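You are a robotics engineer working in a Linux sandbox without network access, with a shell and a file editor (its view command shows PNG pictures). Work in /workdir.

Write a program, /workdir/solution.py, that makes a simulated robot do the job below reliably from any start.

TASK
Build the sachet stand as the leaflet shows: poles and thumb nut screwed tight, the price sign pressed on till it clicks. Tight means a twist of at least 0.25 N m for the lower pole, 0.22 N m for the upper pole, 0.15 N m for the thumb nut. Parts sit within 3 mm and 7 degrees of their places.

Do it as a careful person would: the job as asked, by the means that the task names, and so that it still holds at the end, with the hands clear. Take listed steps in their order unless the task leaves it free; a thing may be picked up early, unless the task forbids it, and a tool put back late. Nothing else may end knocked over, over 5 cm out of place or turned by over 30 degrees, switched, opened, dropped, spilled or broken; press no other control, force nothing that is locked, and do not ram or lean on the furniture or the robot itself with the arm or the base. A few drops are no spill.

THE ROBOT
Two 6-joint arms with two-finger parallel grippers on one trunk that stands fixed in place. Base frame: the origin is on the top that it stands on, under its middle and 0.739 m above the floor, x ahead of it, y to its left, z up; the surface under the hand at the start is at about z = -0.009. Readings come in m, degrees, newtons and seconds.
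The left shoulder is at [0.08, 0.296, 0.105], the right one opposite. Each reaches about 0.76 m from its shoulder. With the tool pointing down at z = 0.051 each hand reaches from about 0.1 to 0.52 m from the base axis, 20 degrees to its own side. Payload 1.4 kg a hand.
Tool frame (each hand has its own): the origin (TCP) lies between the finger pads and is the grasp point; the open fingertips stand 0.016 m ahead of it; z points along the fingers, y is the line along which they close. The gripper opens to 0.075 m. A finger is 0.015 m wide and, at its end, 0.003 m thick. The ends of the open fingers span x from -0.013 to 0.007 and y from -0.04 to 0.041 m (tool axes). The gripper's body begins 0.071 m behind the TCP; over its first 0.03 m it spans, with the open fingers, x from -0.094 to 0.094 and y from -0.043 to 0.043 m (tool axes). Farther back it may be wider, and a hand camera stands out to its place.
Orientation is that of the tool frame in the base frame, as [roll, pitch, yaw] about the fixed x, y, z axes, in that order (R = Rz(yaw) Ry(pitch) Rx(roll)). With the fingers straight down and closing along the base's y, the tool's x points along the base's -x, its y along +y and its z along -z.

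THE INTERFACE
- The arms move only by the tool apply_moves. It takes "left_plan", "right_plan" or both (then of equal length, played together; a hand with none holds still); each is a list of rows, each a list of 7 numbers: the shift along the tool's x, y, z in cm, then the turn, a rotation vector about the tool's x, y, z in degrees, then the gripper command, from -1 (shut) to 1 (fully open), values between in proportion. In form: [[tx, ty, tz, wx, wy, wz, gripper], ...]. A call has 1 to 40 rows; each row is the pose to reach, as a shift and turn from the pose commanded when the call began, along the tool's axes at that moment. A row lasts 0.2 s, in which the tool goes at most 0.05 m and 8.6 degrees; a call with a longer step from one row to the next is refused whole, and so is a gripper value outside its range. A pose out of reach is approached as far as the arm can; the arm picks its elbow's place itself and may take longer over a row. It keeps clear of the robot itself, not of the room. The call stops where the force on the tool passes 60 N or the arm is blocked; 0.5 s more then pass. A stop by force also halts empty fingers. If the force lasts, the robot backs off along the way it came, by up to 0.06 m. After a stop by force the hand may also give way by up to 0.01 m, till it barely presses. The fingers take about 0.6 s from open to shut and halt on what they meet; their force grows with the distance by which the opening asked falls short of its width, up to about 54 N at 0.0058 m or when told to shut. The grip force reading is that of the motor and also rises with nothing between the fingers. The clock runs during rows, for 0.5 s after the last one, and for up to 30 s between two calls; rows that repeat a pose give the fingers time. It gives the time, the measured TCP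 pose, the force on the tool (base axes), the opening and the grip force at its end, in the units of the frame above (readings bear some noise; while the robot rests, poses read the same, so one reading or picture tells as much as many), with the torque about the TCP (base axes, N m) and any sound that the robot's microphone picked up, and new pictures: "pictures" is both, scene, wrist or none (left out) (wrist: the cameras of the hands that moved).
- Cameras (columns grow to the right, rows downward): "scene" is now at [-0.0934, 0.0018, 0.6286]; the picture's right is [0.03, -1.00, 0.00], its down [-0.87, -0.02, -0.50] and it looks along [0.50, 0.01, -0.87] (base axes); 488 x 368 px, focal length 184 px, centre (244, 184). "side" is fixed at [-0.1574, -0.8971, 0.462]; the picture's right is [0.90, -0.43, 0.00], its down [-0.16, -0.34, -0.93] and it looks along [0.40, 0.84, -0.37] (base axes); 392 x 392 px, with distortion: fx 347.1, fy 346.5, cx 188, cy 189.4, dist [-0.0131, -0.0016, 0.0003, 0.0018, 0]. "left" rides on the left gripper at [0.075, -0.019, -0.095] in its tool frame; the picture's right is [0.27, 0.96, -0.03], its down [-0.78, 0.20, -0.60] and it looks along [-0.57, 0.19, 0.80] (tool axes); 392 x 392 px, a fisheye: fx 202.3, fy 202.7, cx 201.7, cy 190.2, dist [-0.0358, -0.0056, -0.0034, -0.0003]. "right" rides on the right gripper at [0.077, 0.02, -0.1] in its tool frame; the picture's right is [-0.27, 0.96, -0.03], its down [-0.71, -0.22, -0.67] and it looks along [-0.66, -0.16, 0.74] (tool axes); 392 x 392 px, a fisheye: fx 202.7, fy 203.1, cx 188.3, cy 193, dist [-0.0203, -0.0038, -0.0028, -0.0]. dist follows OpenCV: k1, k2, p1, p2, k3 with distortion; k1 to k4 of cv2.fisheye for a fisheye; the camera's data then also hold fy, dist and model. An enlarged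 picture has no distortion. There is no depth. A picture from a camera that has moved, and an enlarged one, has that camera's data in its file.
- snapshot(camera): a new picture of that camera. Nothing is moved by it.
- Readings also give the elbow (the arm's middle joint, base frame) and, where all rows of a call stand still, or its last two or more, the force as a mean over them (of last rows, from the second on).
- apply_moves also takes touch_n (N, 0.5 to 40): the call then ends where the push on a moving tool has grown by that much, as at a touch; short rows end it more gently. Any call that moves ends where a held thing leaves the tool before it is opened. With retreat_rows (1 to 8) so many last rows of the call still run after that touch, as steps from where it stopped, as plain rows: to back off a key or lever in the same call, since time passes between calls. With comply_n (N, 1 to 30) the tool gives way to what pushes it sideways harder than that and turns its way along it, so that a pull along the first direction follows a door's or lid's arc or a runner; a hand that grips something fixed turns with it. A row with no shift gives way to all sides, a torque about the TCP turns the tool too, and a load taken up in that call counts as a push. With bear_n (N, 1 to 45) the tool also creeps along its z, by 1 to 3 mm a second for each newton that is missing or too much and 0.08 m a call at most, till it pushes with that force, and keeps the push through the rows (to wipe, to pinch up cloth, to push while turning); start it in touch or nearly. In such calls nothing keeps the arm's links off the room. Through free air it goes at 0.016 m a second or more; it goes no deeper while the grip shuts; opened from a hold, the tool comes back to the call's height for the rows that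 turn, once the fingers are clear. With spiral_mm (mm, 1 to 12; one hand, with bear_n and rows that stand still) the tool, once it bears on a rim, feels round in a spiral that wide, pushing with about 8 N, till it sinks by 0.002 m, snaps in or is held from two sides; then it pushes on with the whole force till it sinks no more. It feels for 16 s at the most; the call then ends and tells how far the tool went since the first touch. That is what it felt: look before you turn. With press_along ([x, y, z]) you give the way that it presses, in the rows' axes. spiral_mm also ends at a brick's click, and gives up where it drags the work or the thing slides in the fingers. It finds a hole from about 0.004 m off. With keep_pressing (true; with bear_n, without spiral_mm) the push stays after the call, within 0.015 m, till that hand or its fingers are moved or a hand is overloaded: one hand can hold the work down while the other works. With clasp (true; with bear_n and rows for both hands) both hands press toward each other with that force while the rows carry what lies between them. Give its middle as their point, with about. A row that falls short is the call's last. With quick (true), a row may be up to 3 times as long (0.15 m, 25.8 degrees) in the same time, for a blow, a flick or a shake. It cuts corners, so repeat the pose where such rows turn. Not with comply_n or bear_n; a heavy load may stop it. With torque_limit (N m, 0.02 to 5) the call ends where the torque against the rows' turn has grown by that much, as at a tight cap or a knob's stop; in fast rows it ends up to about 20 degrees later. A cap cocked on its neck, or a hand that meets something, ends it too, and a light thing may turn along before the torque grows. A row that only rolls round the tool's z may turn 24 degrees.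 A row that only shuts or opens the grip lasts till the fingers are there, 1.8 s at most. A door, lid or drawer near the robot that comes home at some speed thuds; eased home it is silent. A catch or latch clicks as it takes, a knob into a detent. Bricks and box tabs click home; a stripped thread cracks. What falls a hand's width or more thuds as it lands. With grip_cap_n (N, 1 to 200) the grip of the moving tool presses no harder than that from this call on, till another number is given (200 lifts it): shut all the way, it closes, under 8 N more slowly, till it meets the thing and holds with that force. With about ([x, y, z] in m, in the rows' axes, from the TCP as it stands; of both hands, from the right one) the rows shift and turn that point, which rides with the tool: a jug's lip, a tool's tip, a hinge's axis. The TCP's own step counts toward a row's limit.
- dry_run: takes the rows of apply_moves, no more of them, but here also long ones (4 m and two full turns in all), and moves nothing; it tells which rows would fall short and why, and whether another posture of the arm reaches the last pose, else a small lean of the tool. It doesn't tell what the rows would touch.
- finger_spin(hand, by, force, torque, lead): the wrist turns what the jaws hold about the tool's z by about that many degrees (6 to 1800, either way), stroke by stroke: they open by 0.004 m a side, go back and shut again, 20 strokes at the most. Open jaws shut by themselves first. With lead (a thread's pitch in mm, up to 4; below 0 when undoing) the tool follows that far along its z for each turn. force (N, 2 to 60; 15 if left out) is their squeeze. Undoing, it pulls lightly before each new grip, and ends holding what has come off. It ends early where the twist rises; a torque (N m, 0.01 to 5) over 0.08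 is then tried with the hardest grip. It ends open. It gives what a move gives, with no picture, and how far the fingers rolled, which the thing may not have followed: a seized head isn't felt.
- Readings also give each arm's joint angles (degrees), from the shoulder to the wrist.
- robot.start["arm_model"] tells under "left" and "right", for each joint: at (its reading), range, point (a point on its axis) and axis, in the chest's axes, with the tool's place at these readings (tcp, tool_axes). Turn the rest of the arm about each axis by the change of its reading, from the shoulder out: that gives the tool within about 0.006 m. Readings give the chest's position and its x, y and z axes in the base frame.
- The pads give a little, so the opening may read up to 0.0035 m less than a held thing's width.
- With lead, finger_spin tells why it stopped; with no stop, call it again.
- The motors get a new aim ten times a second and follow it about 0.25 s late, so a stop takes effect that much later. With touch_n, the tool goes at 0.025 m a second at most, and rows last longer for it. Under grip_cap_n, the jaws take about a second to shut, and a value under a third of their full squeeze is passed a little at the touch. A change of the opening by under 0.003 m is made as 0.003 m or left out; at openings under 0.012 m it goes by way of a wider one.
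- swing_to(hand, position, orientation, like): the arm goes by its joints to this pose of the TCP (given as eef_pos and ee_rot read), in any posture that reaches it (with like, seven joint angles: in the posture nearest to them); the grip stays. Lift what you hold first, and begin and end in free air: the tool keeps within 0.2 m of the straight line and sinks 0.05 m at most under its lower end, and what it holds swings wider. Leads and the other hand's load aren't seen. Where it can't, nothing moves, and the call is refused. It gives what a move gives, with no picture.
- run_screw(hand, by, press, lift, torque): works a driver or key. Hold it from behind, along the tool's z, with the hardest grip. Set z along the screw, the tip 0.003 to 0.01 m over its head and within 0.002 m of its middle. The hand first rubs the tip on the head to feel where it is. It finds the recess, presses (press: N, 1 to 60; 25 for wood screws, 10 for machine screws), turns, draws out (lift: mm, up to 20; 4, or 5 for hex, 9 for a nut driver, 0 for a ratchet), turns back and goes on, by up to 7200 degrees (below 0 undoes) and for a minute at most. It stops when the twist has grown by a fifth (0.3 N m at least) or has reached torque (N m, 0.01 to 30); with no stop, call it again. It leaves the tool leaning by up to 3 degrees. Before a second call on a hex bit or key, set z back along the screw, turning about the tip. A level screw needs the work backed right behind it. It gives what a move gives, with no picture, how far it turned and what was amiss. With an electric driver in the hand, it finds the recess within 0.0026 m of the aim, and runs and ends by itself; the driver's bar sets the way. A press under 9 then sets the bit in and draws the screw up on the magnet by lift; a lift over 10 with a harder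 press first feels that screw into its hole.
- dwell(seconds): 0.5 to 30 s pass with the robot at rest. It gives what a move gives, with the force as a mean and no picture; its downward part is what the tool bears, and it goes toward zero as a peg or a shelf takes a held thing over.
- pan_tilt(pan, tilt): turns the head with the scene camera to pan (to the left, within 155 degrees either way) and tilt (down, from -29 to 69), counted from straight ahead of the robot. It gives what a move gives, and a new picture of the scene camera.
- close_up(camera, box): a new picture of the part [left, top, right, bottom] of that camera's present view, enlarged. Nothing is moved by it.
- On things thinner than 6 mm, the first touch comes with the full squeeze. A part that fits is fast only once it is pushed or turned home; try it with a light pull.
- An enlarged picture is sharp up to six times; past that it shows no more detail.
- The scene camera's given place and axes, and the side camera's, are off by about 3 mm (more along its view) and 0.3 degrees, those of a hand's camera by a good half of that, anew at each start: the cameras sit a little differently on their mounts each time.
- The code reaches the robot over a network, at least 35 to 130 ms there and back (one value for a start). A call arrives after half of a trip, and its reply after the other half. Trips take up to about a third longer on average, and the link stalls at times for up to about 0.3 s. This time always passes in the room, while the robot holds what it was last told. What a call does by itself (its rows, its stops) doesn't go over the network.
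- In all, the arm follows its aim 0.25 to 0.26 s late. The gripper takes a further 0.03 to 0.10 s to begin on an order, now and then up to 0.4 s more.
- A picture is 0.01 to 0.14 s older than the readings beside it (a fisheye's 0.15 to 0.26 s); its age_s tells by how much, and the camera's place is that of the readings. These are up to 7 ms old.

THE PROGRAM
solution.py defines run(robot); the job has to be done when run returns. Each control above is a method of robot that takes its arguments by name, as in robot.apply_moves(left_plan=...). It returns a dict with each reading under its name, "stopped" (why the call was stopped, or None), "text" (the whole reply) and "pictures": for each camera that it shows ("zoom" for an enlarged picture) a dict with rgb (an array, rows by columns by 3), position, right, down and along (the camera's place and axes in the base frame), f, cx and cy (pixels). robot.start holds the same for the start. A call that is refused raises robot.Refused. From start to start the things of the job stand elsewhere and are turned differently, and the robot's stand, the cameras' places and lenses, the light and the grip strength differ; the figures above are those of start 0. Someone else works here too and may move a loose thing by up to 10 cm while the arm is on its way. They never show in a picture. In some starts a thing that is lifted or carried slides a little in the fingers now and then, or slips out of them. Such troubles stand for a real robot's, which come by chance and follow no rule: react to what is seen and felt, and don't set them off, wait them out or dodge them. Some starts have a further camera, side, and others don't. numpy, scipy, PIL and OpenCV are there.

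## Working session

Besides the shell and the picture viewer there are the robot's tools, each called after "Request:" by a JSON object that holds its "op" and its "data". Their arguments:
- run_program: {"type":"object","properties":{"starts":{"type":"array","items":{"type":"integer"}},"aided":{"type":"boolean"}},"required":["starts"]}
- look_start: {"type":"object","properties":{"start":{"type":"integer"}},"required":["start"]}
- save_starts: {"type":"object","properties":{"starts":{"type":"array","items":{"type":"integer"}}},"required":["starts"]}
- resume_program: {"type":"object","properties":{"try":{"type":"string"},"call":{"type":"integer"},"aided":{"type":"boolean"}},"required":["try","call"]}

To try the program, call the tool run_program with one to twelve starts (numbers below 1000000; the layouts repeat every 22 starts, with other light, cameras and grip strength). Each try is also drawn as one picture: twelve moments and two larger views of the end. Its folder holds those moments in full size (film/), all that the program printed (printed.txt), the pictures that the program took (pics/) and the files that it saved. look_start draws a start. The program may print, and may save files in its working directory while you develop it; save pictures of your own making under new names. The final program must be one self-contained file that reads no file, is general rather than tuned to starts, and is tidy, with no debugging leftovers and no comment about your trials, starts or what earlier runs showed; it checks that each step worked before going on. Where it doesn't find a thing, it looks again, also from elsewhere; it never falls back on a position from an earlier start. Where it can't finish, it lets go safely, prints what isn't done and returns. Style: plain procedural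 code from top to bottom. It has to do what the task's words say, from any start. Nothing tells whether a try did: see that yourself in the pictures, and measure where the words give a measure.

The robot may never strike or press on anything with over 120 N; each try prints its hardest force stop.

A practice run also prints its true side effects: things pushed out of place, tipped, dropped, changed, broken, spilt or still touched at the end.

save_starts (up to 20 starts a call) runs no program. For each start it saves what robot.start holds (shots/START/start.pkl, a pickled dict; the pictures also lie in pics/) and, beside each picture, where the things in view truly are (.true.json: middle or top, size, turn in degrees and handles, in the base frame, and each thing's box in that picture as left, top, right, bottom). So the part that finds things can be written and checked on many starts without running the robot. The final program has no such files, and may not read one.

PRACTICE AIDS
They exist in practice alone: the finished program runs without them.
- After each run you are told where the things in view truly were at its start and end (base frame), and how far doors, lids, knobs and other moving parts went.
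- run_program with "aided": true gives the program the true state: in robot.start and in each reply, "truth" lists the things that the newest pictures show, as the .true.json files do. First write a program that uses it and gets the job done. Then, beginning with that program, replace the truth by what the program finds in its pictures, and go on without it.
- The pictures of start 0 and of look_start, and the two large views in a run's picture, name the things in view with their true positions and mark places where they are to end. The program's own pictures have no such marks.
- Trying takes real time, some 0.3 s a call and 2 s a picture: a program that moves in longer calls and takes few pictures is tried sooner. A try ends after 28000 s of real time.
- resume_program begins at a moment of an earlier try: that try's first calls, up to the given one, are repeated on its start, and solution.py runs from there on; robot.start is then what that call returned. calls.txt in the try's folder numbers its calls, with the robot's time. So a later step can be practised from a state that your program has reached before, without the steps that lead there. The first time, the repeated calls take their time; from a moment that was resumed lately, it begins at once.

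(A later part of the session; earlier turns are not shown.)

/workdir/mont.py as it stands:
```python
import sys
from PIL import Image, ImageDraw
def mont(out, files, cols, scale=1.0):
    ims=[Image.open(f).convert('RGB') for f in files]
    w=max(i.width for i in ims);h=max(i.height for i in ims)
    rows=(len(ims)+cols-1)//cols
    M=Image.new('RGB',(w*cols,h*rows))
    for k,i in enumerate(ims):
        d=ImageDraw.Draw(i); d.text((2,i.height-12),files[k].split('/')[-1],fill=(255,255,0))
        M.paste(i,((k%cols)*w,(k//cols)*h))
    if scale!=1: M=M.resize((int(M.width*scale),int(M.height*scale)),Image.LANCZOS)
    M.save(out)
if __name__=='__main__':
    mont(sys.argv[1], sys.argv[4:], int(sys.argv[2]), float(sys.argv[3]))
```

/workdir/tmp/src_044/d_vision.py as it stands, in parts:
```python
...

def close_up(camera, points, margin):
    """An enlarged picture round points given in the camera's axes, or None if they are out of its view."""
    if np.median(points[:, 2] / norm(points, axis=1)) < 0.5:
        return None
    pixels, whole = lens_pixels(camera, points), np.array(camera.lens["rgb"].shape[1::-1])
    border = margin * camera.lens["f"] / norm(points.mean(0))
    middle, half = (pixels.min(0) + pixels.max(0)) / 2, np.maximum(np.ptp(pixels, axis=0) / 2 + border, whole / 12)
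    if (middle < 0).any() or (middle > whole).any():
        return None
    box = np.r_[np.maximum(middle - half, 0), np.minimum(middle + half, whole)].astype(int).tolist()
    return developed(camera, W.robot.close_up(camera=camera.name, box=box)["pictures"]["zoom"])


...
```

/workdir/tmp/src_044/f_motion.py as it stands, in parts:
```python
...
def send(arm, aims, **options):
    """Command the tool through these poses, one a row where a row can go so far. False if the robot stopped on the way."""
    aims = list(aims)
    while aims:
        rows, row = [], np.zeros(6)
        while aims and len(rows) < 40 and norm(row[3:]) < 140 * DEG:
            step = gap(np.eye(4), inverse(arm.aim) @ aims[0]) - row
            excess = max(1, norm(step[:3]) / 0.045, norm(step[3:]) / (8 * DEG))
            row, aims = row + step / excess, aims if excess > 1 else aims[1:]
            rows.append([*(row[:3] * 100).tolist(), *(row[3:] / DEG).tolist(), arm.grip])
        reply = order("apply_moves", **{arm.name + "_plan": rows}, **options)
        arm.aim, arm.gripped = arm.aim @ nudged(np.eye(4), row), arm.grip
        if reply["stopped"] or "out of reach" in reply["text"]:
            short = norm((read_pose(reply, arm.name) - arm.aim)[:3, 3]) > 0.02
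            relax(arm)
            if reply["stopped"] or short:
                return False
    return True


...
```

Request:
{"op": "run_program", "data": {"starts": [155,156,107,108,109,177,178,180,195,5003,70012,431234]}}

```text
start 155: the program ran to its end; ended at 1782 s after 982 calls; force stops 0; side effects: none; picture: runs/044_start155/film.png
truly, at the start (base frame, m): stand foot middle [0.356, -0.074, 0.021], turned -109.0 degrees; collar middle [0.266, -0.25, 0.007], turned 112.0 degrees; slotted hub middle [0.125, -0.102, 0.011], turned -50.0 degrees; hook arm middle [0.185, 0.233, 0.013], turned -139.0 degrees; hook arm middle [0.253, -0.006, 0.013], turned -112.0 degrees; hook arm middle [0.471, -0.119, 0.013], turned -94.0 degrees; hook arm middle [0.419, 0.125, 0.013], turned -54.0 degrees; hook arm middle [0.468, 0.135, 0.013], turned 105.0 degrees; hook arm middle [0.336, 0.178, 0.013], turned -99.0 degrees; hub cover middle [0.35, -0.327, 0.004], turned -42.0 degrees; lower pole middle [0.279, 0.189, 0.012], turned -79.0 degrees; upper pole middle [0.494, -0.227, 0.064], turned -125.0 degrees; thumb nut middle [0.18, 0.108, 0.006], turned 137.0 degrees; price sign middle [0.265, 0.101, 0.016], turned -103.0 degrees; rosette middle [0.423, -0.403, 0.008], turned -97.0 degrees; rosette middle [0.349, -0.422, 0.008], turned -113.0 degrees
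truly, at the end (base frame, m): stand foot middle [0.356, -0.074, 0.021], turned -113.0 degrees; collar middle [0.355, -0.074, 0.025], turned 130.0 degrees; slotted hub middle [0.356, -0.074, 0.193], turned 122.0 degrees; hook arm middle [0.327, -0.028, 0.199], turned 122.0 degrees; hook arm middle [0.302, -0.076, 0.199], turned -178.0 degrees; hook arm middle [0.38, -0.026, 0.199], turned 62.0 degrees; hook arm middle [0.331, -0.121, 0.199], turned -118.0 degrees; hook arm middle [0.409, -0.072, 0.199], turned 2.0 degrees; hook arm middle [0.385, -0.119, 0.199], turned -58.0 degrees; hub cover middle [0.355, -0.074, 0.209], turned -2.0 degrees; lower pole middle [0.356, -0.074, 0.075], turned 60.0 degrees; upper pole middle [0.356, -0.074, 0.172], turned 44.0 degrees; thumb nut middle [0.356, -0.074, 0.22], turned 83.0 degrees; price sign middle [0.356, -0.074, 0.243], turned -128.0 degrees; plug-in bulb middle [0.276, -0.426, 0.008], turned -112.0 degrees; rosette middle [0.349, -0.422, 0.008], turned -113.0 degrees
The sachet stand is built.
calls 982 real s 2941

start 156: the program ran to its end; ended at 2464 s after 1578 calls; force stops 0; side effects: none; picture: runs/044_start156/film.png
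truly, at the start (base frame, m): stand foot middle [0.371, 0.047, 0.012], turned -172.0 degrees; collar middle [0.151, 0.058, -0.002], turned 178.0 degrees; slotted hub middle [0.162, -0.141, 0.002], turned 58.0 degrees; hook arm middle [0.354, 0.425, 0.004], turned -123.0 degrees; hook arm middle [0.456, 0.203, 0.004], turned -83.0 degrees; hook arm middle [0.186, 0.465, 0.004], turned 78.0 degrees; hook arm middle [0.088, 0.146, 0.004], turned -147.0 degrees; hook arm middle [0.481, 0.333, 0.004], turned 88.0 degrees; hook arm middle [0.234, 0.256, 0.004], turned 121.0 degrees; hub cover middle [0.348, -0.164, -0.005], turned -125.0 degrees; lower pole middle [0.298, 0.254, 0.004], turned 91.0 degrees; upper pole middle [0.446, -0.1, 0.055], turned -101.0 degrees; thumb nut middle [0.368, 0.271, -0.003], turned 95.0 degrees; price sign middle [0.165, 0.384, 0.008], turned 168.0 degrees; rosette middle [0.329, -0.27, -0.001], turned -77.0 degrees; rosette middle [0.418, -0.366, -0.001], turned -63.0 degrees
truly, at the end (base frame, m): stand foot middle [0.371, 0.047, 0.012], turned -177.0 degrees; collar middle [0.371, 0.047, 0.016], turned -158.0 degrees; slotted hub middle [0.371, 0.048, 0.184], turned 34.0 degrees; hook arm middle [0.367, 0.101, 0.19], turned 94.0 degrees; hook arm middle [0.374, -0.005, 0.19], turned -86.0 degrees; hook arm middle [0.323, 0.071, 0.19], turned 154.0 degrees; hook arm middle [0.415, 0.077, 0.19], turned 34.0 degrees; hook arm middle [0.418, 0.024, 0.19], turned -26.0 degrees; hook arm middle [0.326, 0.018, 0.19], turned -146.0 degrees; hub cover middle [0.371, 0.048, 0.199], turned -115.0 degrees; lower pole middle [0.371, 0.047, 0.066], turned 50.0 degrees; upper pole middle [0.371, 0.047, 0.162], turned 164.0 degrees; thumb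 nut middle [0.371, 0.047, 0.21], turned -120.0 degrees; price sign middle [0.337, 0.246, 0.008], turned 162.0 degrees; plug-in bulb middle [0.299, -0.354, -0.001], turned -67.0 degrees; plug-in bulb middle [0.261, -0.303, -0.001], turned -84.0 degrees
s sign 55 1; x upper pole 334; x 4 753; s hook 754 1; s hook 838 1; s sign 1212 1; s sign 1248 1; x sign 1320; x sign 1370; x sign 1419; x sign 1468; x sign 1517; x sign 1566; Not done: sign
calls 1578 real s 4515

start 107: the program ran to its end; ended at 1823 s after 1041 calls; force stops 0; side effects: none; picture: runs/044_start107/film.png
truly, at the start (base frame, m): stand foot middle [0.36, 0.056, 0.012], turned -115.0 degrees; collar middle [0.087, -0.09, -0.002], turned 2.0 degrees; slotted hub middle [0.136, 0.066, 0.002], turned 100.0 degrees; hook arm middle [0.173, 0.187, 0.004], turned 15.0 degrees; hook arm middle [0.141, 0.341, 0.004], turned -95.0 degrees; hook arm middle [0.384, 0.461, 0.004], turned 111.0 degrees; hook arm middle [0.238, 0.269, 0.004], turned -14.0 degrees; hook arm middle [0.333, -0.197, 0.004], turned 100.0 degrees; hook arm middle [0.49, 0.262, 0.004], turned 92.0 degrees; hub cover middle [0.214, -0.21, -0.005], turned -16.0 degrees; lower pole middle [0.45, 0.297, 0.003], turned 99.0 degrees; upper pole middle [0.396, -0.094, 0.053], turned -63.0 degrees; thumb nut middle [0.447, 0.136, -0.003], turned -111.0 degrees; price sign middle [0.402, 0.288, 0.007], turned 102.0 degrees; rosette middle [0.361, -0.294, -0.001], turned -99.0 degrees; rosette middle [0.423, -0.253, -0.001], turned -91.0 degrees
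truly, at the end (base frame, m): stand foot middle [0.354, 0.061, 0.012], turned -156.0 degrees; collar middle [0.353, 0.061, 0.016], turned -73.0 degrees; slotted hub middle [0.354, 0.061, 0.178], turned 149.0 degrees; hook arm middle [0.353, 0.009, 0.183], turned -91.0 degrees; hook arm middle [0.355, 0.112, 0.183], turned 89.0 degrees; hook arm middle [0.398, 0.034, 0.183], turned -31.0 degrees; hook arm middle [0.31, 0.087, 0.183], turned 149.0 degrees; hook arm middle [0.309, 0.035, 0.183], turned -151.0 degrees; hook arm middle [0.399, 0.086, 0.183], turned 29.0 degrees; hub cover middle [0.354, 0.061, 0.193], turned -4.0 degrees; lower pole middle [0.354, 0.061, 0.064], turned -94.0 degrees; upper pole middle [0.354, 0.061, 0.157], turned 122.0 degrees; thumb nut middle [0.354, 0.061, 0.203], turned -71.0 degrees; price sign middle [0.354, 0.061, 0.226], turned 69.0 degrees; plug-in bulb middle [0.288, -0.341, 0.0], turned -148.0 degrees; plug-in bulb middle [0.24, -0.298, 0.0], turned -78.0 degrees
s hook 57 1; s hook 788 1; The sachet stand is built.
calls 1041 real s 2959

start 108: the program ran to its end; ended at 1979 s after 1128 calls; force stops 0; side effects: none; picture: runs/044_start108/film.png
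truly, at the start (base frame, m): stand foot middle [0.338, -0.052, 0.014], turned -104.0 degrees; collar middle [0.167, 0.005, -0.001], turned 117.0 degrees; slotted hub middle [0.197, -0.324, 0.003], turned -156.0 degrees; hook arm middle [0.392, 0.113, 0.006], turned 170.0 degrees; hook arm middle [0.264, 0.245, 0.006], turned -9.0 degrees; hook arm middle [0.379, 0.058, 0.006], turned -177.0 degrees; hook arm middle [0.365, 0.216, 0.006], turned -59.0 degrees; hook arm middle [0.068, 0.161, 0.006], turned 162.0 degrees; hook arm middle [0.165, 0.099, 0.006], turned -19.0 degrees; hub cover middle [0.34, -0.25, -0.004], turned -173.0 degrees; lower pole middle [0.25, -0.194, 0.005], turned -146.0 degrees; upper pole middle [0.355, -0.169, 0.058], turned -112.0 degrees; thumb nut middle [0.09, -0.131, -0.002], turned 80.0 degrees; price sign middle [0.395, 0.351, 0.009], turned -148.0 degrees; rosette middle [0.381, -0.457, 0.001], turned -144.0 degrees; rosette middle [0.292, -0.42, 0.001], turned -146.0 degrees
truly, at the end (base frame, m): stand foot middle [0.26, -0.057, 0.014], turned -145.0 degrees; collar middle [0.26, -0.057, 0.018], turned 53.0 degrees; slotted hub middle [0.26, -0.058, 0.192], turned -165.0 degrees; hook arm middle [0.299, -0.096, 0.198], turned -45.0 degrees; hook arm middle [0.246, -0.111, 0.198], turned -105.0 degrees; hook arm middle [0.221, -0.018, 0.198], turned 135.0 degrees; hook arm middle [0.313, -0.043, 0.198], turned 15.0 degrees; hook arm middle [0.207, -0.072, 0.198], turned -165.0 degrees; hook arm middle [0.274, -0.004, 0.198], turned 75.0 degrees; hub cover middle [0.26, -0.057, 0.208], turned -134.0 degrees; lower pole middle [0.26, -0.057, 0.069], turned 168.0 degrees; upper pole middle [0.26, -0.057, 0.17], turned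 170.0 degrees; thumb nut middle [0.26, -0.057, 0.219], turned -80.0 degrees; price sign middle [0.26, -0.057, 0.244], turned 150.0 degrees; rosette middle [0.292, -0.42, 0.001], turned -146.0 degrees; plug-in bulb middle [0.212, -0.438, 0.001], turned -77.0 degrees
x collar 78; s foot 81 1; s hook 825 1; The sachet stand is built.
calls 1128 real s 3089

start 109: the program ran to its end; ended at 2339 s after 1160 calls; force stops 0; side effects: none; picture: runs/044_start109/film.png
truly, at the start (base frame, m): stand foot middle [0.354, 0.086, 0.012], turned -80.0 degrees; collar middle [0.189, 0.389, -0.001], turned 95.0 degrees; slotted hub middle [0.139, -0.215, 0.003], turned 14.0 degrees; hook arm middle [0.171, 0.189, 0.005], turned -152.0 degrees; hook arm middle [0.154, 0.293, 0.005], turned -105.0 degrees; hook arm middle [0.294, 0.21, 0.005], turned -62.0 degrees; hook arm middle [0.386, 0.237, 0.005], turned -69.0 degrees; hook arm middle [0.386, 0.353, 0.005], turned -168.0 degrees; hook arm middle [0.344, 0.448, 0.005], turned 177.0 degrees; hub cover middle [0.469, -0.132, -0.004], turned -117.0 degrees; lower pole middle [0.331, 0.299, 0.004], turned 2.0 degrees; upper pole middle [0.377, -0.137, 0.052], turned -45.0 degrees; thumb nut middle [0.226, -0.177, -0.002], turned -111.0 degrees; price sign middle [0.131, 0.044, 0.008], turned 159.0 degrees; plug-in bulb middle [0.379, -0.285, 0.001], turned -90.0 degrees; rosette middle [0.426, -0.309, 0.001], turned -60.0 degrees
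truly, at the end (base frame, m): stand foot middle [0.349, 0.086, 0.012], turned -126.0 degrees; collar middle [0.349, 0.087, 0.016], turned -81.0 degrees; slotted hub middle [0.348, 0.086, 0.172], turned 41.0 degrees; hook arm middle [0.386, 0.118, 0.177], turned 41.0 degrees; hook arm middle [0.339, 0.134, 0.177], turned 101.0 degrees; hook arm middle [0.395, 0.07, 0.177], turned -19.0 degrees; hook arm middle [0.358, 0.038, 0.177], turned -79.0 degrees; hook arm middle [0.302, 0.102, 0.177], turned 161.0 degrees; hook arm middle [0.311, 0.053, 0.177], turned -139.0 degrees; hub cover middle [0.349, 0.086, 0.186], turned -145.0 degrees; lower pole middle [0.349, 0.086, 0.062], turned -173.0 degrees; upper pole middle [0.349, 0.086, 0.151], turned -136.0 degrees; thumb nut middle [0.349, 0.086, 0.196], turned 134.0 degrees; price sign middle [0.349, 0.086, 0.218], turned -132.0 degrees; plug-in bulb middle [0.233, -0.317, 0.001], turned -61.0 degrees; plug-in bulb middle [0.36, -0.37, 0.001], turned -121.0 degrees
s collar 58 1; s hook 886 1; The sachet stand is built.
calls 1160 real s 3821

start 177: the program ran to its end; ended at 2279 s after 1164 calls; force stops 0; side effects: none; picture: runs/044_start177/film.png
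truly, at the start (base frame, m): stand foot middle [0.356, -0.074, 0.021], turned -109.0 degrees; collar middle [0.266, -0.25, 0.007], turned 112.0 degrees; slotted hub middle [0.125, -0.102, 0.011], turned -50.0 degrees; hook arm middle [0.185, 0.233, 0.013], turned -139.0 degrees; hook arm middle [0.253, -0.006, 0.013], turned -112.0 degrees; hook arm middle [0.471, -0.119, 0.013], turned -94.0 degrees; hook arm middle [0.419, 0.125, 0.013], turned -54.0 degrees; hook arm middle [0.468, 0.135, 0.013], turned 105.0 degrees; hook arm middle [0.336, 0.178, 0.013], turned -99.0 degrees; hub cover middle [0.35, -0.327, 0.004], turned -42.0 degrees; lower pole middle [0.279, 0.189, 0.012], turned -79.0 degrees; upper pole middle [0.494, -0.227, 0.064], turned -125.0 degrees; thumb nut middle [0.18, 0.108, 0.006], turned 137.0 degrees; price sign middle [0.265, 0.101, 0.016], turned -103.0 degrees; rosette middle [0.423, -0.403, 0.008], turned -97.0 degrees; rosette middle [0.349, -0.422, 0.008], turned -113.0 degrees
truly, at the end (base frame, m): stand foot middle [0.356, -0.074, 0.021], turned -114.0 degrees; collar middle [0.356, -0.075, 0.025], turned 111.0 degrees; slotted hub middle [0.356, -0.074, 0.193], turned 124.0 degrees; hook arm middle [0.326, -0.029, 0.199], turned 124.0 degrees; hook arm middle [0.303, -0.078, 0.199], turned -176.0 degrees; hook arm middle [0.379, -0.026, 0.199], turned 64.0 degrees; hook arm middle [0.333, -0.122, 0.199], turned -116.0 degrees; hook arm middle [0.409, -0.07, 0.199], turned 4.0 degrees; hook arm middle [0.386, -0.118, 0.199], turned -56.0 degrees; hub cover middle [0.355, -0.074, 0.209], turned 3.0 degrees; lower pole middle [0.356, -0.074, 0.075], turned 48.0 degrees; upper pole middle [0.356, -0.074, 0.172], turned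 66.0 degrees; thumb nut middle [0.356, -0.074, 0.22], turned 83.0 degrees; price sign middle [0.356, -0.074, 0.243], turned -136.0 degrees; plug-in bulb middle [0.276, -0.426, 0.008], turned -112.0 degrees; rosette middle [0.349, -0.422, 0.008], turned -113.0 degrees
The sachet stand is built.
calls 1164 real s 3765

start 178: the program ran to its end; ended at 1901 s after 1079 calls; force stops 0; side effects: none; picture: runs/044_start178/film.png
truly, at the start (base frame, m): stand foot middle [0.371, 0.047, 0.012], turned -172.0 degrees; collar middle [0.151, 0.058, -0.002], turned 178.0 degrees; slotted hub middle [0.162, -0.141, 0.002], turned 58.0 degrees; hook arm middle [0.354, 0.425, 0.004], turned -123.0 degrees; hook arm middle [0.456, 0.203, 0.004], turned -83.0 degrees; hook arm middle [0.186, 0.465, 0.004], turned 78.0 degrees; hook arm middle [0.088, 0.146, 0.004], turned -147.0 degrees; hook arm middle [0.481, 0.333, 0.004], turned 88.0 degrees; hook arm middle [0.234, 0.256, 0.004], turned 121.0 degrees; hub cover middle [0.348, -0.164, -0.005], turned -125.0 degrees; lower pole middle [0.298, 0.254, 0.004], turned 91.0 degrees; upper pole middle [0.446, -0.1, 0.055], turned -101.0 degrees; thumb nut middle [0.368, 0.271, -0.003], turned 95.0 degrees; price sign middle [0.165, 0.384, 0.008], turned 168.0 degrees; rosette middle [0.329, -0.27, -0.001], turned -77.0 degrees; rosette middle [0.418, -0.366, -0.001], turned -63.0 degrees
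truly, at the end (base frame, m): stand foot middle [0.371, 0.047, 0.012], turned -177.0 degrees; collar middle [0.37, 0.048, 0.016], turned -159.0 degrees; slotted hub middle [0.371, 0.047, 0.184], turned 35.0 degrees; hook arm middle [0.366, 0.1, 0.19], turned 95.0 degrees; hook arm middle [0.375, -0.006, 0.19], turned -85.0 degrees; hook arm middle [0.323, 0.07, 0.19], turned 155.0 degrees; hook arm middle [0.415, 0.077, 0.19], turned 35.0 degrees; hook arm middle [0.419, 0.024, 0.19], turned -25.0 degrees; hook arm middle [0.327, 0.017, 0.19], turned -145.0 degrees; hub cover middle [0.37, 0.047, 0.199], turned -111.0 degrees; lower pole middle [0.371, 0.047, 0.066], turned 47.0 degrees; upper pole middle [0.371, 0.047, 0.162], turned 171.0 degrees; thumb nut middle [0.371, 0.047, 0.21], turned -121.0 degrees; price sign middle [0.371, 0.047, 0.234], turned -166.0 degrees; plug-in bulb middle [0.299, -0.354, -0.001], turned -67.0 degrees; plug-in bulb middle [0.261, -0.303, -0.001], turned -84.0 degrees
s sign 57 1; s hook 618 1; The sachet stand is built.
calls 1079 real s 3167

start 180: the program ran to its end; ended at 2220 s after 1220 calls; force stops 0; side effects: none; picture: runs/044_start180/film.png
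truly, at the start (base frame, m): stand foot middle [0.419, -0.12, 0.021], turned -100.0 degrees; collar middle [0.379, -0.434, 0.007], turned 12.0 degrees; slotted hub middle [0.204, -0.366, 0.011], turned -137.0 degrees; hook arm middle [0.286, -0.089, 0.013], turned -143.0 degrees; hook arm middle [0.138, 0.137, 0.013], turned -122.0 degrees; hook arm middle [0.209, -0.013, 0.013], turned 45.0 degrees; hook arm middle [0.441, 0.246, 0.013], turned -58.0 degrees; hook arm middle [0.321, 0.022, 0.013], turned 141.0 degrees; hook arm middle [0.51, 0.135, 0.013], turned 81.0 degrees; hub cover middle [0.416, 0.041, 0.004], turned -80.0 degrees; lower pole middle [0.272, -0.259, 0.012], turned 12.0 degrees; upper pole middle [0.365, -0.276, 0.062], turned -97.0 degrees; thumb nut middle [0.177, -0.172, 0.006], turned 108.0 degrees; price sign middle [0.416, 0.133, 0.016], turned 130.0 degrees; rosette middle [0.306, -0.471, 0.008], turned -130.0 degrees; rosette middle [0.413, -0.513, 0.008], turned -77.0 degrees
truly, at the end (base frame, m): stand foot middle [0.414, -0.113, 0.021], turned -155.0 degrees; collar middle [0.414, -0.113, 0.024], turned 6.0 degrees; slotted hub middle [0.415, -0.113, 0.187], turned 115.0 degrees; hook arm middle [0.363, -0.109, 0.193], turned 175.0 degrees; hook arm middle [0.444, -0.071, 0.193], turned 55.0 degrees; hook arm middle [0.437, -0.16, 0.193], turned -65.0 degrees; hook arm middle [0.466, -0.117, 0.193], turned -5.0 degrees; hook arm middle [0.385, -0.156, 0.193], turned -125.0 degrees; hook arm middle [0.392, -0.067, 0.193], turned 115.0 degrees; hub cover middle [0.415, -0.114, 0.202], turned -61.0 degrees; lower pole middle [0.414, -0.113, 0.072], turned 64.0 degrees; upper pole middle [0.414, -0.113, 0.166], turned -89.0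 degrees; thumb nut middle [0.414, -0.113, 0.213], turned -60.0 degrees; price sign middle [0.414, -0.113, 0.235], turned 104.0 degrees; plug-in bulb middle [0.205, -0.442, 0.009], turned -75.0 degrees; plug-in bulb middle [0.242, -0.454, 0.009], turned -75.0 degrees
s hub 62 1; x 5 820; x 5 890; x 5 944; The sachet stand is built.
calls 1220 real s 3842

start 195: the program ran to its end; ended at 1591 s after 1126 calls; force stops 1, the hardest at 84 N; side effects: none; picture: runs/044_start195/film.png
truly, at the start (base frame, m): stand foot middle [0.36, 0.056, 0.012], turned -115.0 degrees; collar middle [0.087, -0.09, -0.002], turned 2.0 degrees; slotted hub middle [0.136, 0.066, 0.002], turned 100.0 degrees; hook arm middle [0.173, 0.187, 0.004], turned 15.0 degrees; hook arm middle [0.141, 0.341, 0.004], turned -95.0 degrees; hook arm middle [0.384, 0.461, 0.004], turned 111.0 degrees; hook arm middle [0.238, 0.269, 0.004], turned -14.0 degrees; hook arm middle [0.333, -0.197, 0.004], turned 100.0 degrees; hook arm middle [0.49, 0.262, 0.004], turned 92.0 degrees; hub cover middle [0.214, -0.21, -0.005], turned -16.0 degrees; lower pole middle [0.45, 0.297, 0.003], turned 99.0 degrees; upper pole middle [0.396, -0.094, 0.053], turned -63.0 degrees; thumb nut middle [0.447, 0.136, -0.003], turned -111.0 degrees; price sign middle [0.402, 0.288, 0.007], turned 102.0 degrees; rosette middle [0.361, -0.294, -0.001], turned -99.0 degrees; rosette middle [0.423, -0.253, -0.001], turned -91.0 degrees
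truly, at the end (base frame, m): stand foot middle [0.377, -0.001, 0.06], turned 171.0 degrees; collar middle [0.378, 0.003, 0.06], turned -16.0 degrees; slotted hub middle [0.408, 0.163, 0.067], turned 168.0 degrees; hook arm middle [0.359, 0.18, 0.066], turned 168.0 degrees; hook arm middle [0.141, 0.341, 0.004], turned -95.0 degrees; hook arm middle [0.459, 0.16, 0.066], turned -11.0 degrees; hook arm middle [0.411, 0.176, 0.087], turned 171.0 degrees; hook arm middle [0.385, 0.185, 0.025], turned 159.0 degrees; hook arm middle [0.437, 0.174, 0.025], turned -3.0 degrees; hub cover middle [0.214, -0.21, -0.005], turned -16.0 degrees; lower pole middle [0.387, 0.05, 0.062], turned -94.0 degrees; upper pole middle [0.404, 0.141, 0.066], turned 166.0 degrees; thumb nut middle [0.447, 0.136, -0.003], turned -111.0 degrees; price sign middle [0.402, 0.288, 0.007], turned 102.0 degrees; plug-in bulb middle [0.288, -0.341, 0.0], turned -148.0 degrees; plug-in bulb middle [0.24, -0.298, 0.0], turned -78.0 degrees
s hook 58 1; s hook 767 1; s hook 804 1; x 5 834; s foot 837 1; x 5 857; s foot 860 1; x 5 880; s foot 883 1; x 5 897; s foot 911 0; x 5 1002; x 5 1113; Not done: hook 5
Not done: hook 6
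Not done: cover
Not done: nut
Not done: sign
calls 1126 real s 2562

start 5003: the program ran to its end; ended at 1945 s after 1045 calls; force stops 0; side effects: none; picture: runs/044_start5003/film.png
truly, at the start (base frame, m): stand foot middle [0.338, -0.039, 0.014], turned 92.0 degrees; collar middle [0.108, -0.189, 0.0], turned 176.0 degrees; slotted hub middle [0.234, -0.133, 0.004], turned -2.0 degrees; hook arm middle [0.298, 0.354, 0.006], turned -6.0 degrees; hook arm middle [0.167, -0.038, 0.006], turned -26.0 degrees; hook arm middle [0.23, 0.027, 0.006], turned -85.0 degrees; hook arm middle [0.382, 0.196, 0.006], turned -65.0 degrees; hook arm middle [0.002, -0.167, 0.006], turned -16.0 degrees; hook arm middle [0.209, 0.19, 0.006], turned -69.0 degrees; hub cover middle [0.22, -0.286, -0.002], turned 66.0 degrees; lower pole middle [0.298, 0.24, 0.006], turned -172.0 degrees; upper pole middle [0.324, -0.147, 0.054], turned -101.0 degrees; thumb nut middle [0.169, 0.072, 0.0], turned -88.0 degrees; price sign middle [0.425, 0.253, 0.009], turned -81.0 degrees; rosette middle [0.33, -0.393, 0.002], turned -65.0 degrees; rosette middle [0.343, -0.474, 0.002], turned -77.0 degrees
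truly, at the end (base frame, m): stand foot middle [0.331, -0.038, 0.014], turned 23.0 degrees; collar middle [0.331, -0.038, 0.018], turned 71.0 degrees; slotted hub middle [0.331, -0.039, 0.175], turned -1.0 degrees; hook arm middle [0.281, -0.038, 0.18], turned 179.0 degrees; hook arm middle [0.357, 0.004, 0.18], turned 59.0 degrees; hook arm middle [0.355, -0.082, 0.18], turned -61.0 degrees; hook arm middle [0.381, -0.04, 0.18], turned -1.0 degrees; hook arm middle [0.307, 0.005, 0.18], turned 119.0 degrees; hook arm middle [0.305, -0.082, 0.18], turned -121.0 degrees; hub cover middle [0.331, -0.039, 0.189], turned 176.0 degrees; lower pole middle [0.331, -0.038, 0.064], turned 60.0 degrees; upper pole middle [0.331, -0.038, 0.155], turned -105.0 degrees; thumb nut middle [0.331, -0.038, 0.2], turned 120.0 degrees; price sign middle [0.331, -0.038, 0.222], turned 174.0 degrees; rosette middle [0.33, -0.393, 0.002], turned -65.0 degrees; rosette middle [0.252, -0.454, 0.002], turned -39.0 degrees
s collar 73 1; The sachet stand is built.
calls 1045 real s 3160

start 70012: the program ran to its end; ended at 1826 s after 1010 calls; force stops 0; side effects: none; picture: runs/044_start70012/film.png
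truly, at the start (base frame, m): stand foot middle [0.383, 0.069, 0.018], turned -68.0 degrees; collar middle [0.1, -0.164, 0.004], turned 142.0 degrees; slotted hub middle [0.233, -0.299, 0.008], turned -40.0 degrees; hook arm middle [0.105, 0.033, 0.01], turned -129.0 degrees; hook arm middle [0.195, 0.074, 0.01], turned 163.0 degrees; hook arm middle [0.234, 0.03, 0.01], turned 6.0 degrees; hook arm middle [0.15, 0.188, 0.01], turned -13.0 degrees; hook arm middle [0.16, 0.273, 0.01], turned -149.0 degrees; hook arm middle [0.321, 0.216, 0.01], turned -124.0 degrees; hub cover middle [0.363, -0.294, 0.0], turned 93.0 degrees; lower pole middle [0.249, -0.142, 0.009], turned -152.0 degrees; upper pole middle [0.363, -0.153, 0.063], turned -102.0 degrees; thumb nut middle [0.464, 0.215, 0.003], turned -129.0 degrees; price sign middle [0.276, 0.356, 0.013], turned 178.0 degrees; rosette middle [0.456, -0.359, 0.005], turned -140.0 degrees; rosette middle [0.375, -0.393, 0.005], turned -64.0 degrees
truly, at the end (base frame, m): stand foot middle [0.378, 0.069, 0.018], turned -81.0 degrees; collar middle [0.379, 0.07, 0.022], turned -162.0 degrees; slotted hub middle [0.379, 0.07, 0.196], turned -72.0 degrees; hook arm middle [0.396, 0.017, 0.202], turned -72.0 degrees; hook arm middle [0.325, 0.081, 0.202], turned 168.0 degrees; hook arm middle [0.433, 0.059, 0.202], turned -12.0 degrees; hook arm middle [0.361, 0.122, 0.202], turned 108.0 degrees; hook arm middle [0.416, 0.111, 0.202], turned 48.0 degrees; hook arm middle [0.342, 0.029, 0.202], turned -132.0 degrees; hub cover middle [0.378, 0.07, 0.212], turned 165.0 degrees; lower pole middle [0.378, 0.069, 0.074], turned 73.0 degrees; upper pole middle [0.378, 0.069, 0.174], turned 46.0 degrees; thumb nut middle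 [0.378, 0.069, 0.223], turned 76.0 degrees; price sign middle [0.378, 0.069, 0.247], turned 98.0 degrees; plug-in bulb middle [0.243, -0.36, 0.006], turned -118.0 degrees; plug-in bulb middle [0.313, -0.389, 0.006], turned -49.0 degrees
s hook 418 1; s sign 955 1; The sachet stand is built.
calls 1010 real s 2924

start 431234: the program ran to its end; ended at 2181 s after 1068 calls; force stops 0; side effects: none; picture: runs/044_start431234/film.png
truly, at the start (base frame, m): stand foot middle [0.206, -0.045, 0.014], turned -162.0 degrees; collar middle [0.396, -0.343, 0.001], turned -142.0 degrees; slotted hub middle [0.154, -0.222, 0.005], turned 143.0 degrees; hook arm middle [0.345, 0.362, 0.007], turned -125.0 degrees; hook arm middle [0.423, -0.07, 0.007], turned 110.0 degrees; hook arm middle [0.34, 0.094, 0.007], turned -86.0 degrees; hook arm middle [0.322, 0.232, 0.007], turned -116.0 degrees; hook arm middle [0.221, 0.196, 0.007], turned 76.0 degrees; hook arm middle [0.278, 0.144, 0.007], turned -48.0 degrees; hub cover middle [0.377, 0.021, -0.002], turned -42.0 degrees; lower pole middle [0.227, -0.279, 0.006], turned 104.0 degrees; upper pole middle [0.272, -0.187, 0.055], turned -86.0 degrees; thumb nut middle [0.431, -0.283, 0.0], turned 78.0 degrees; price sign middle [0.464, 0.184, 0.01], turned 87.0 degrees; rosette middle [0.33, -0.366, 0.003], turned -43.0 degrees; plug-in bulb middle [0.277, -0.351, 0.004], turned -76.0 degrees
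truly, at the end (base frame, m): stand foot middle [0.207, -0.048, 0.014], turned 172.0 degrees; collar middle [0.207, -0.048, 0.018], turned -123.0 degrees; slotted hub middle [0.207, -0.047, 0.175], turned 79.0 degrees; hook arm middle [0.254, -0.031, 0.18], turned 19.0 degrees; hook arm middle [0.245, -0.08, 0.18], turned -41.0 degrees; hook arm middle [0.217, 0.002, 0.18], turned 79.0 degrees; hook arm middle [0.17, -0.015, 0.18], turned 139.0 degrees; hook arm middle [0.198, -0.096, 0.18], turned -101.0 degrees; hook arm middle [0.16, -0.063, 0.18], turned -161.0 degrees; hub cover middle [0.207, -0.048, 0.189], turned -79.0 degrees; lower pole middle [0.207, -0.048, 0.065], turned -55.0 degrees; upper pole middle [0.207, -0.048, 0.155], turned 121.0 degrees; thumb nut middle [0.207, -0.048, 0.2], turned 86.0 degrees; price sign middle [0.207, -0.048, 0.222], turned 68.0 degrees; plug-in bulb middle [0.232, -0.354, 0.004], turned -100.0 degrees; plug-in bulb middle [0.277, -0.351, 0.004], turned -76.0 degrees
The sachet stand is built.
calls 1068 real s 3530
```

```bash
cd /workdir; ./dv 044_start195 790 840 'mv|swing|STEP|PLAN|SEARCH|MISS|DRY|REFUSED|HOOK|fit (left|right)|fit scene (hub|upper)|OPTION.*True$' 230 | head -70; sed -n '800,836p' runs/044_start195/calls.txt | tr '\n' ';' | sed 's/apply_moves/mv/g; s/close_up/cu/g'; ls runs/044_start195/film
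```

```text
[794] fit right hook sup .86 sh .79 sur 1 mm [-0. -.4 -1.] deg [1.2 .9 -.2]
[796] MISS .9 3
[797] fit right hook sup .87 sh .79 sur 1 mm [.3 -.1 .1] deg [-0. 1.2 .3]
[805] SEARCH hook
[806] MISS .5 1
[807] MISS .7 1
[815] OPTION hook .86 [.44 -.08 0.] -162 [0. 0. 1.] False True
[816] MISS .3 3
[817] fit right hook sup .77 sh 1.00 sur 2 mm [1.3 .5 -1.1] deg [-0. .2 -.2]
[817] fit right hook sup .59 sh 1.00 sur 1 mm [-.1 .2 -0.] deg [-.1 .1 -.2]
[817] fit right hook sup .35 sh 1.00 sur 1 mm [1.4 .5 .2] deg [.1 .2 -.5]
[817] fit right hook sup .32 sh 1.00 sur 0 mm [1.5 .1 .1] deg [0. .1 -.2]
[817] fit right hook sup .27 sh 1.00 sur 1 mm [1.4 -.2 -.2] deg [-0. 0. .1]
[817] fit right hook sup .32 sh 1.00 sur 1 mm [2. 1.6 .8] deg [-0. 0. 0.]
[817] fit right hook sup .77 sh 1.00 sur 2 mm [.2 .5 -1.3] deg [-.1 .2 0.]
[817] OPTION hook .8 [.44 -.08 0.] -162 [0. 0. 1.] False True
[817] PLAN hook left -.81 False
[818] MISS 1.7 0
[819] swing_to {'hand': 'right','position': [.28,-.34,.31],'orientation': [174.6,41.3,163.1]} t 1353.2 [.2753,-.3367,.3062] F [.3,-.1,-1.5] M [-.02,-.01,.0] w .0248 .1 stops so far: 1,the hardest at 84 N
[821] MISS .6 3
[822] fit left hook sup .75 sh 1.00 sur 1 mm [.7 -.7 .6] deg [-0. .2 .1]
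[824] fit left hook sup .72 sh 1.00 sur 2 mm [-.5 .1 .8] deg [-.5 -.1 .1]
[829] fit left hook sup .82 sh .64 sur 0 mm [-0. -.2 .1] deg [0. .2 .2]
[830] MISS .2 3
[831] fit left hook sup .74 sh .55 sur 1 mm [.1 -.7 -.7] deg [.9 .2 .3]
[832] fit left hub sup .09 sh .49 sur 26 mm [-4.6 -.5 .1] deg [-.9 -5.7 2.5]
[833] fit scene upper pole sup .17 sh .42 sur 2 mm [.7 1. 1.] deg [-.1 -4.5 -7.2]
[834] fit scene hub sup .11 sh .78 sur 22 mm [-1. .1 1.1] deg [-1. -1.9 -3.9]
[834] STEP 5 False
[835] fit left hook sup .73 sh .55 sur 0 mm [.1 -.5 -.3] deg [.5 .2 .2]
[836] MISS .5 1
[837] MISS 1.0 1
[838] SEARCH foot
[839] MISS .5 1
[840] MISS 1.1 1
800 1325.8 s mv;801 1326.8 s mv;802 1327.9 s mv;803 1329.1 s mv;804 1331.5 s mv;805 1331.5 s snapshot;806 1333.1 s mv;807 1338.5 s mv;808 1338.6 s cu;809 1338.6 s cu;810 1338.7 s cu;811 1338.7 s cu;812 1338.8 s cu;813 1338.8 s cu;814 1338.9 s cu;815 1339.0 s cu;816 1348.2 s mv;817 1348.3 s cu;818 1352.5 s mv;819 1353.2 s swing_to;820 1353.3 s cu;821 1358.1 s mv;822 1358.2 s cu;823 1360.0 s mv;824 1360.1 s cu;825 1361.7 s mv;826 1362.6 s mv;827 1363.8 s mv;828 1365.7 s mv;829 1365.8 s cu;830 1374.2 s mv;831 1374.3 s cu;832 1374.4 s cu;833 1374.5 s cu;834 1374.7 s cu;835 1374.8 s cu;836 1378.5 s mv;00_0s.png
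01_72s.png
02_162s.png
03_257s.png
04_405s.png
05_635s.png
06_970s.png
07_1194s.png
08_1380s.png
09_1438s.png
10_1509s.png
11_1591s.png
```

```bash
cd /workdir && ./dv 044_start195 735 807 'apply|swing|STEP|PLAN|SEARCH|MISS|DRY|REFUSED|fit (left|right) h.* sup 0.[5-9]|fit scene (hub|upper)|OPTION.*True$|TRUTH' 250 | head -90; cat runs/044_start195/calls.txt | sed -n '797,800p'; ls runs/044_start195/*.pkl
```

```text
[735] mv l 40} t 1229.8 [.3445,.0953,.2204] F [2.8,-1.3,.7] M [.04,-.03,.02] w .006 52.2
[736] fit left hook sup .77 sh .64 sur 0 mm [-.2 .5 .3] deg [-.6 -.2 -.1]
[737] fit left hub sup .59 sh .30 sur 2 mm [-.9 .3 -.2] deg [-.3 .2 -.1]
[738] fit scene hub sup .60 sh .74 sur 2 mm [-.6 .1 .1] deg [0. .2 -.3]
[739] mv l 25} t 1235.8 [.3469,.1014,.2145] F [2.3,-.4,1.5] M [.06,-.02,.0] w .006 52.2
[740] mv l 13} t 1238.9 [.3478,.0995,.2101] F [-2.9,1.7,-2.0] M [.01,-.07,-.05] w .006 51.8
[741] mv l 13} t 1242.3 [.3478,.1024,.2042] F [1.5,-3.1,.9] M [-.01,-.02,.0] w .006 51.8
[742] mv l 13} t 1245.5 [.3477,.1023,.2021] F [2.3,-1.2,2.4] M [-.02,.03,.01] w .006 51.9
[743] fit left hook sup .79 sh .63 sur 0 mm [-0. .6 .1] deg [-.5 -0. -.1]
[744] mv l 17} t 1249.6 [.3069,.0691,.2078] F [.0,2.2,-1.4] M [-.06,.02,-.05] w .006 52.0
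[745] mv l 2} t 1250.5 [.3069,.0694,.2079] F [.6,-.4,.1] M [.0,-.01,.0] w .006 51.6
[746] mv l 2} t 1251.7 [.3072,.0697,.2078] F [-.3,-1.2,.5] M [-.01,-.02,.02] w .012 .1
[747] mv l 2} t 1252.8 [.3071,.0696,.2079] F [1.0,.1,1.2] M [.01,-.02,.06] w .0251 .1
[748] mv l 8} t 1255.0 [.2855,.0787,.2409] F [.2,.2,-1.2] M [-.04,-.02,-.02] w .0251 .0
[750] fit left hub sup .65 sh .56 sur 9 mm [-.5 .3 1.6] deg [-1.5 -.3 -1.2]
[751] fit scene hub sup .66 sh .30 sur 2 mm [.2 -.4 -.1] deg [-.1 0. -.2]
[752] fit left hook sup .76 sh .72 sur 5 mm [.3 .1 .2] deg [-2.4 -.5 .1]
[753] STEP 4 True
[753] PLAN hook left -.97 [.23 .15 -0. 1.]
[755] mv l 17} t 1259.8 [.3188,.2707,.0948] F [.2,13.0,27.1] M [-2.17,-1.66,.74] w .0238 .0
[755] MISS 7.0 3
[756] swing_to {'hand': 'left','position': [.32,.27,.09],'orientation': [175.2,7.1,169.5]} t 1260.7 [.3245,.2745,.1024] F [.4,2.2,6.6] M [-.47,-.41,.04] w .0248 .0
[757] fit left hook sup .85 sh 1.00 sur 21 mm [-2.4 -1.3 0.] deg [-.3 .1 .6]
[758] mv l 14} t 1264.1 [.2632,.266,.0319] F [.5,-.5,4.3] M [-.11,.02,-.02] w .0251 .5 stops so far: 1,the hardest at 84 N stopped in row 14 (left hand): the force on the tool passed its limit at 84 N (the readings are from after the stop); the comma
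[759] swing_to {'hand': 'left','position': [.26,.27,.03],'orientation': [177.9,-10.2,165.0]} t 1264.9 [.2635,.2683,.0323] F [.9,-.8,3.2] M [-.03,-.06,.0] w .0251 .0 stops so far: 1,the hardest at 84 N
[760] fit left hook sup .69 sh .76 sur 197 mm [-1.9 -6.8 -3.6] deg [-.3 -.4 1.1]
[761] mv l 7} t 1266.9 [.2435,.2585,.0091] F [-.6,1.0,.6] M [-.04,-.04,.07] w .0251 .1 stops so far: 1,the hardest at 84 N
[762] mv l 2} t 1267.9 [.2466,.2574,.0105] F [-.1,1.7,-1.4] M [-.03,-.02,.05] w .0249 .0 stops so far: 1,the hardest at 84 N
[763] mv l 2} t 1268.9 [.2465,.2575,.0104] F [1.7,.7,.3] M [.05,.09,.02] w .0251 .1 stops so far: 1,the hardest at 84 N
[764] mv l 2} t 1270.0 [.2508,.256,.0129] F [.2,1.2,.5] M [-.01,.04,-.04] w .0 40.0 stops so far: 1,the hardest at 84 N
[765] mv l 2} t 1271.2 [.2498,.2579,.0135] F [.4,1.9,.6] M [-.07,.05,.01] w .0249 .2 stops so far: 1,the hardest at 84 N
[766] mv l 7} t 1273.1 [.2503,.2576,.0486] F [.7,.0,-1.7] M [.02,-.03,-.01] w .0251 .0 stops so far: 1,the hardest at 84 N
[767] mv l 2} t 1274.1 [.2502,.2577,.0488] F [-.3,.9,-.9] M [.0,-.02,-.01] w .0251 .0 stops so far: 1,the hardest at 84 N
[768] SEARCH hook
[769] mv l 12} t 1277.1 [.385,.2154,.3458] F [-.6,.9,-1.8] M [.08,-.04,-.03] w .0251 .0 stops so far: 1,the hardest at 84 N
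[769] MISS .5 1
[770] mv r 6} t 1278.9 [.3929,-.2967,.3349] F [-2.0,-.8,-3.2] M [-.02,-.04,-.03] w .075 .0 stops so far: 1,the hardest at 84 N
[770] MISS 1.0 1
[778] OPTION hook .84 [.2 .29 .01] -15 [-.04 1. 0.] False True
[779] mv l 11} t 1287.1 [.2701,.2656,.1723] F [2.7,-1.0,.9] M [.02,.01,-.03] w .0251 .1 stops so far: 1,the hardest at 84 N
[779] MISS .5 3
[780] fit left hook sup .86 sh 1.00 sur 1 mm [-.8 -1.1 -.1] deg [-.4 2. -1.7]
[780] fit left hook sup .76 sh 1.00 sur 1 mm [-2.3 .1 -.2] deg [-.1 1.7 -2.]
[780] fit left hook sup .66 sh 1.00 sur 6 mm [1.7 -.4 .7] deg [-.3 1.5 -1.5]
[780] fit left hook sup .68 sh 1.00 sur 5 mm [.4 .2 1.3] deg [-.3 1.5 -1.6]
[780] fit left hook sup .51 sh 1.00 sur 95 mm [-4.5 2.1 1.4] deg [.4 1.2 -2.7]
[780] fit left hook sup .86 sh 1.00 sur 1 mm [-0. .1 -.1] deg [-0. 0. -0.]
[780] OPTION hook .86 [.2 .29 .01] -15 [-.04 1. 0.] False True
[780] PLAN hook right -.66 [.44 -.08 -0. .98]
[781] mv l 9} t 1289.8 [.2836,.2563,.3186] F [-.9,-.9,-1.4] M [.01,.04,.03] w .0251 .0 stops so far: 1,the hardest at 84 N
[781] MISS .4 0
[785] mv r 32} t 1297.5 [.2408,.211,.071] F [-1.7,-3.4,-1.3] M [-.01,.03,.0] w .0239 .0 stops so far: 1,the hardest at 84 N
[785] MISS 1.2 3
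[786] fit right hook sup .78 sh 1.00 sur 12 mm [-3.8 3.7 1.9] deg [-0. -.5 .1]
[787] mv r 7} t 1299.6 [.2498,.2411,.0471] F [-1.9,-3.5,-.4] M [-.01,.02,.05] w .0239 .1 stops so far: 1,the hardest at 84 N
[788] fit right hook sup .77 sh 1.00 sur 25 mm [3.5 -1.3 -1.5] deg [.3 .3 .1]
[789] mv r 8} t 1301.8 [.2469,.2564,.0232] F [-1.6,-3.4,-.2] M [-.05,.04,.03] w .0239 .2 stops so far: 1,the hardest at 84 N
[790] mv r 2} t 1302.8 [.2471,.2566,.0234] F [.2,-.5,.9] M [.06,.0,.0] w .0239 .1 stops so far: 1,the hardest at 84 N
[791] mv r 2} t 1303.8 [.2456,.2562,.0219] F [1.0,-.7,.4] M [.03,.0,-.05] w .0239 .0 stops so far: 1,the hardest at 84 N
[792] mv r 2} t 1304.9 [.2455,.2561,.0219] F [-.6,-.8,1.1] M [.05,.05,-.01] w .0057 51.4 stops so far: 1,the hardest at 84 N
[793] mv r 7} t 1306.9 [.2486,.2535,.0492] F [-.3,-.3,-2.1] M [.04,-.05,-.05] w .0057 52.1 stops so far: 1,the hardest at 84 N
[794] fit right hook sup .86 sh .79 sur 1 mm [-0. -.4 -1.] deg [1.2 .9 -.2]
[795] mv r 40} t 1317.8 [.2952,-.1922,.3285] F [-.6,.6,-2.6] M [-.05,-.06,-.02] w .0057 51.7 stops so far: 1,the hardest at 84 N
[796] mv r 23} t 1322.9 [.3866,-.1066,.0559] F [-.4,-.7,1.3] M [-.03,.02,.03] w .0057 52.1 stops so far: 1,the hardest at 84 N
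[796] MISS .9 3
[797] fit right hook sup .87 sh .79 sur 1 mm [.3 -.1 .1] deg [-0. 1.2 .3]
[799] mv r 4} t 1324.5 [.3855,-.1071,.0311] F [.0,.0,.2] M [-.04,.03,.02] w .0057 52.5 stops so far: 1,the hardest at 84 N
[800] mv r 4} t 1325.8 [.3862,-.1078,.0286] F [.4,-1.3,3.3] M [-.04,-.07,-.06] w .0057 52.2 stops so far: 1,the hardest at 84 N
[801] mv r 2} t 1326.8 [.3862,-.1065,.0292] F [-1.6,-1.1,-.2] M [.03,-.03,.0] w .0057 51.8 stops so far: 1,the hardest at 84 N
[802] mv r 2} t 1327.9 [.3863,-.1063,.0292] F [-1.4,.4,.7] M [-.01,.02,-.01] w .0127 .0 stops so far: 1,the hardest at 84 N
[803] mv r 2} t 1329.1 [.3864,-.1066,.0292] F [-2.4,.4,.0] M [-.04,.04,.03] w .0248 .0 stops so far: 1,the hardest at 84 N
[804] mv r 9} t 1331.5 [.3891,-.1063,.0731] F [.1,-.6,-1.3] M [.05,-.02,-.01] w .0248 .0 stops so far: 1,the hardest at 84 N
[805] SEARCH hook
[806] mv l 5} t 1333.1 [.3877,.2103,.3426] F [-1.4,1.5,-3.4] M [-.03,-.05,-.02] w .0251 .0 stops so far: 1,the hardest at 84 N
[806] MISS .5 1
[807] mv r 24} t 1338.5 [.3908,-.2947,.3347] F [-.1,1.5,-1.1] M [-.01,-.06,.0] w .0248 .1 stops so far: 1,the hardest at 84 N
[807] MISS .7 1
797 1323.0 s close_up
798 1323.1 s close_up
799 1324.5 s apply_moves
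800 1325.8 s apply_moves
runs/044_start195/ck_0151.pkl
runs/044_start195/ck_0186.pkl
runs/044_start195/ck_0362.pkl
runs/044_start195/ck_0465.pkl
runs/044_start195/ck_0502.pkl
runs/044_start195/ck_0557.pkl
runs/044_start195/ck_0622.pkl
runs/044_start195/ck_0709.pkl
runs/044_start195/ck_0753.pkl
runs/044_start195/ck_0834.pkl
runs/044_start195/ck_0857.pkl
runs/044_start195/ck_0880.pkl
runs/044_start195/ck_0897.pkl
runs/044_start195/ck_1002.pkl
runs/044_start195/events.pkl
runs/044_start195/scan_0011.pkl
runs/044_start195/scan_0069.pkl
runs/044_start195/scan_0079.pkl
runs/044_start195/scan_0081.pkl
runs/044_start195/scan_0089.pkl
runs/044_start195/scan_0091.pkl
runs/044_start195/scan_0099.pkl
runs/044_start195/scan_0102.pkl
runs/044_start195/scan_0110.pkl
runs/044_start195/scan_0112.pkl
runs/044_start195/scan_0120.pkl
runs/044_start195/scan_0122.pkl
runs/044_start195/scan_0130.pkl
runs/044_start195/scan_0132.pkl
runs/044_start195/scan_0140.pkl
runs/044_start195/scan_0142.pkl
runs/044_start195/scan_0150.pkl
runs/044_start195/scan_0778.pkl
runs/044_start195/scan_0780.pkl
runs/044_start195/scan_0815.pkl
runs/044_start195/scan_0817.pkl
runs/044_start195/scan_0848.pkl
runs/044_start195/scan_0871.pkl
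runs/044_start195/scan_0894.pkl
runs/044_start195/scan_0922.pkl
runs/044_start195/scan_0938.pkl
runs/044_start195/scan_0954.pkl
runs/044_start195/scan_0970.pkl
runs/044_start195/scan_0999.pkl
runs/044_start195/scan_1028.pkl
runs/044_start195/scan_1044.pkl
runs/044_start195/scan_1063.pkl
runs/044_start195/scan_1082.pkl
runs/044_start195/scan_1110.pkl
```

```bash
cd /workdir && a=runs/044_start195; ls $a/pics | grep png | awk -F_ '$1>=793 && $1<=809' | tr '\n' ' '; python3 mont.py tmp/m.png 4 0.8 $a/film/07* $a/fit_0797_* $(ls $a/pics/*_scene.png | tail -0) $a/pics/80?_scene.png $a/film/08*
```

```text
794_zoom.png 800_zoom.png 801_zoom.png 802_zoom.png 803_zoom.png 804_zoom.png 805_zoom.png 809_zoom.png Traceback (most recent call last):
  File "/workdir/mont.py", line 14, in <module>
    mont(sys.argv[1], sys.argv[4:], int(sys.argv[2]), float(sys.argv[3]))
    ~~~~^^^^^^^^^^^^^^^^^^^^^^^^^^^^^^^^^^^^^^^^^^^^^^^^^^^^^^^^^^^^^^^^^
  File "/workdir/mont.py", line 4, in mont
    ims=[Image.open(f).convert('RGB') for f in files]
         ~~~~~~~~~~^^^
    fp = builtins.open(filename, "rb")
FileNotFoundError: [Errno 2] No such file or directory: 'runs/044_start195/pics/80?_scene.png'
```

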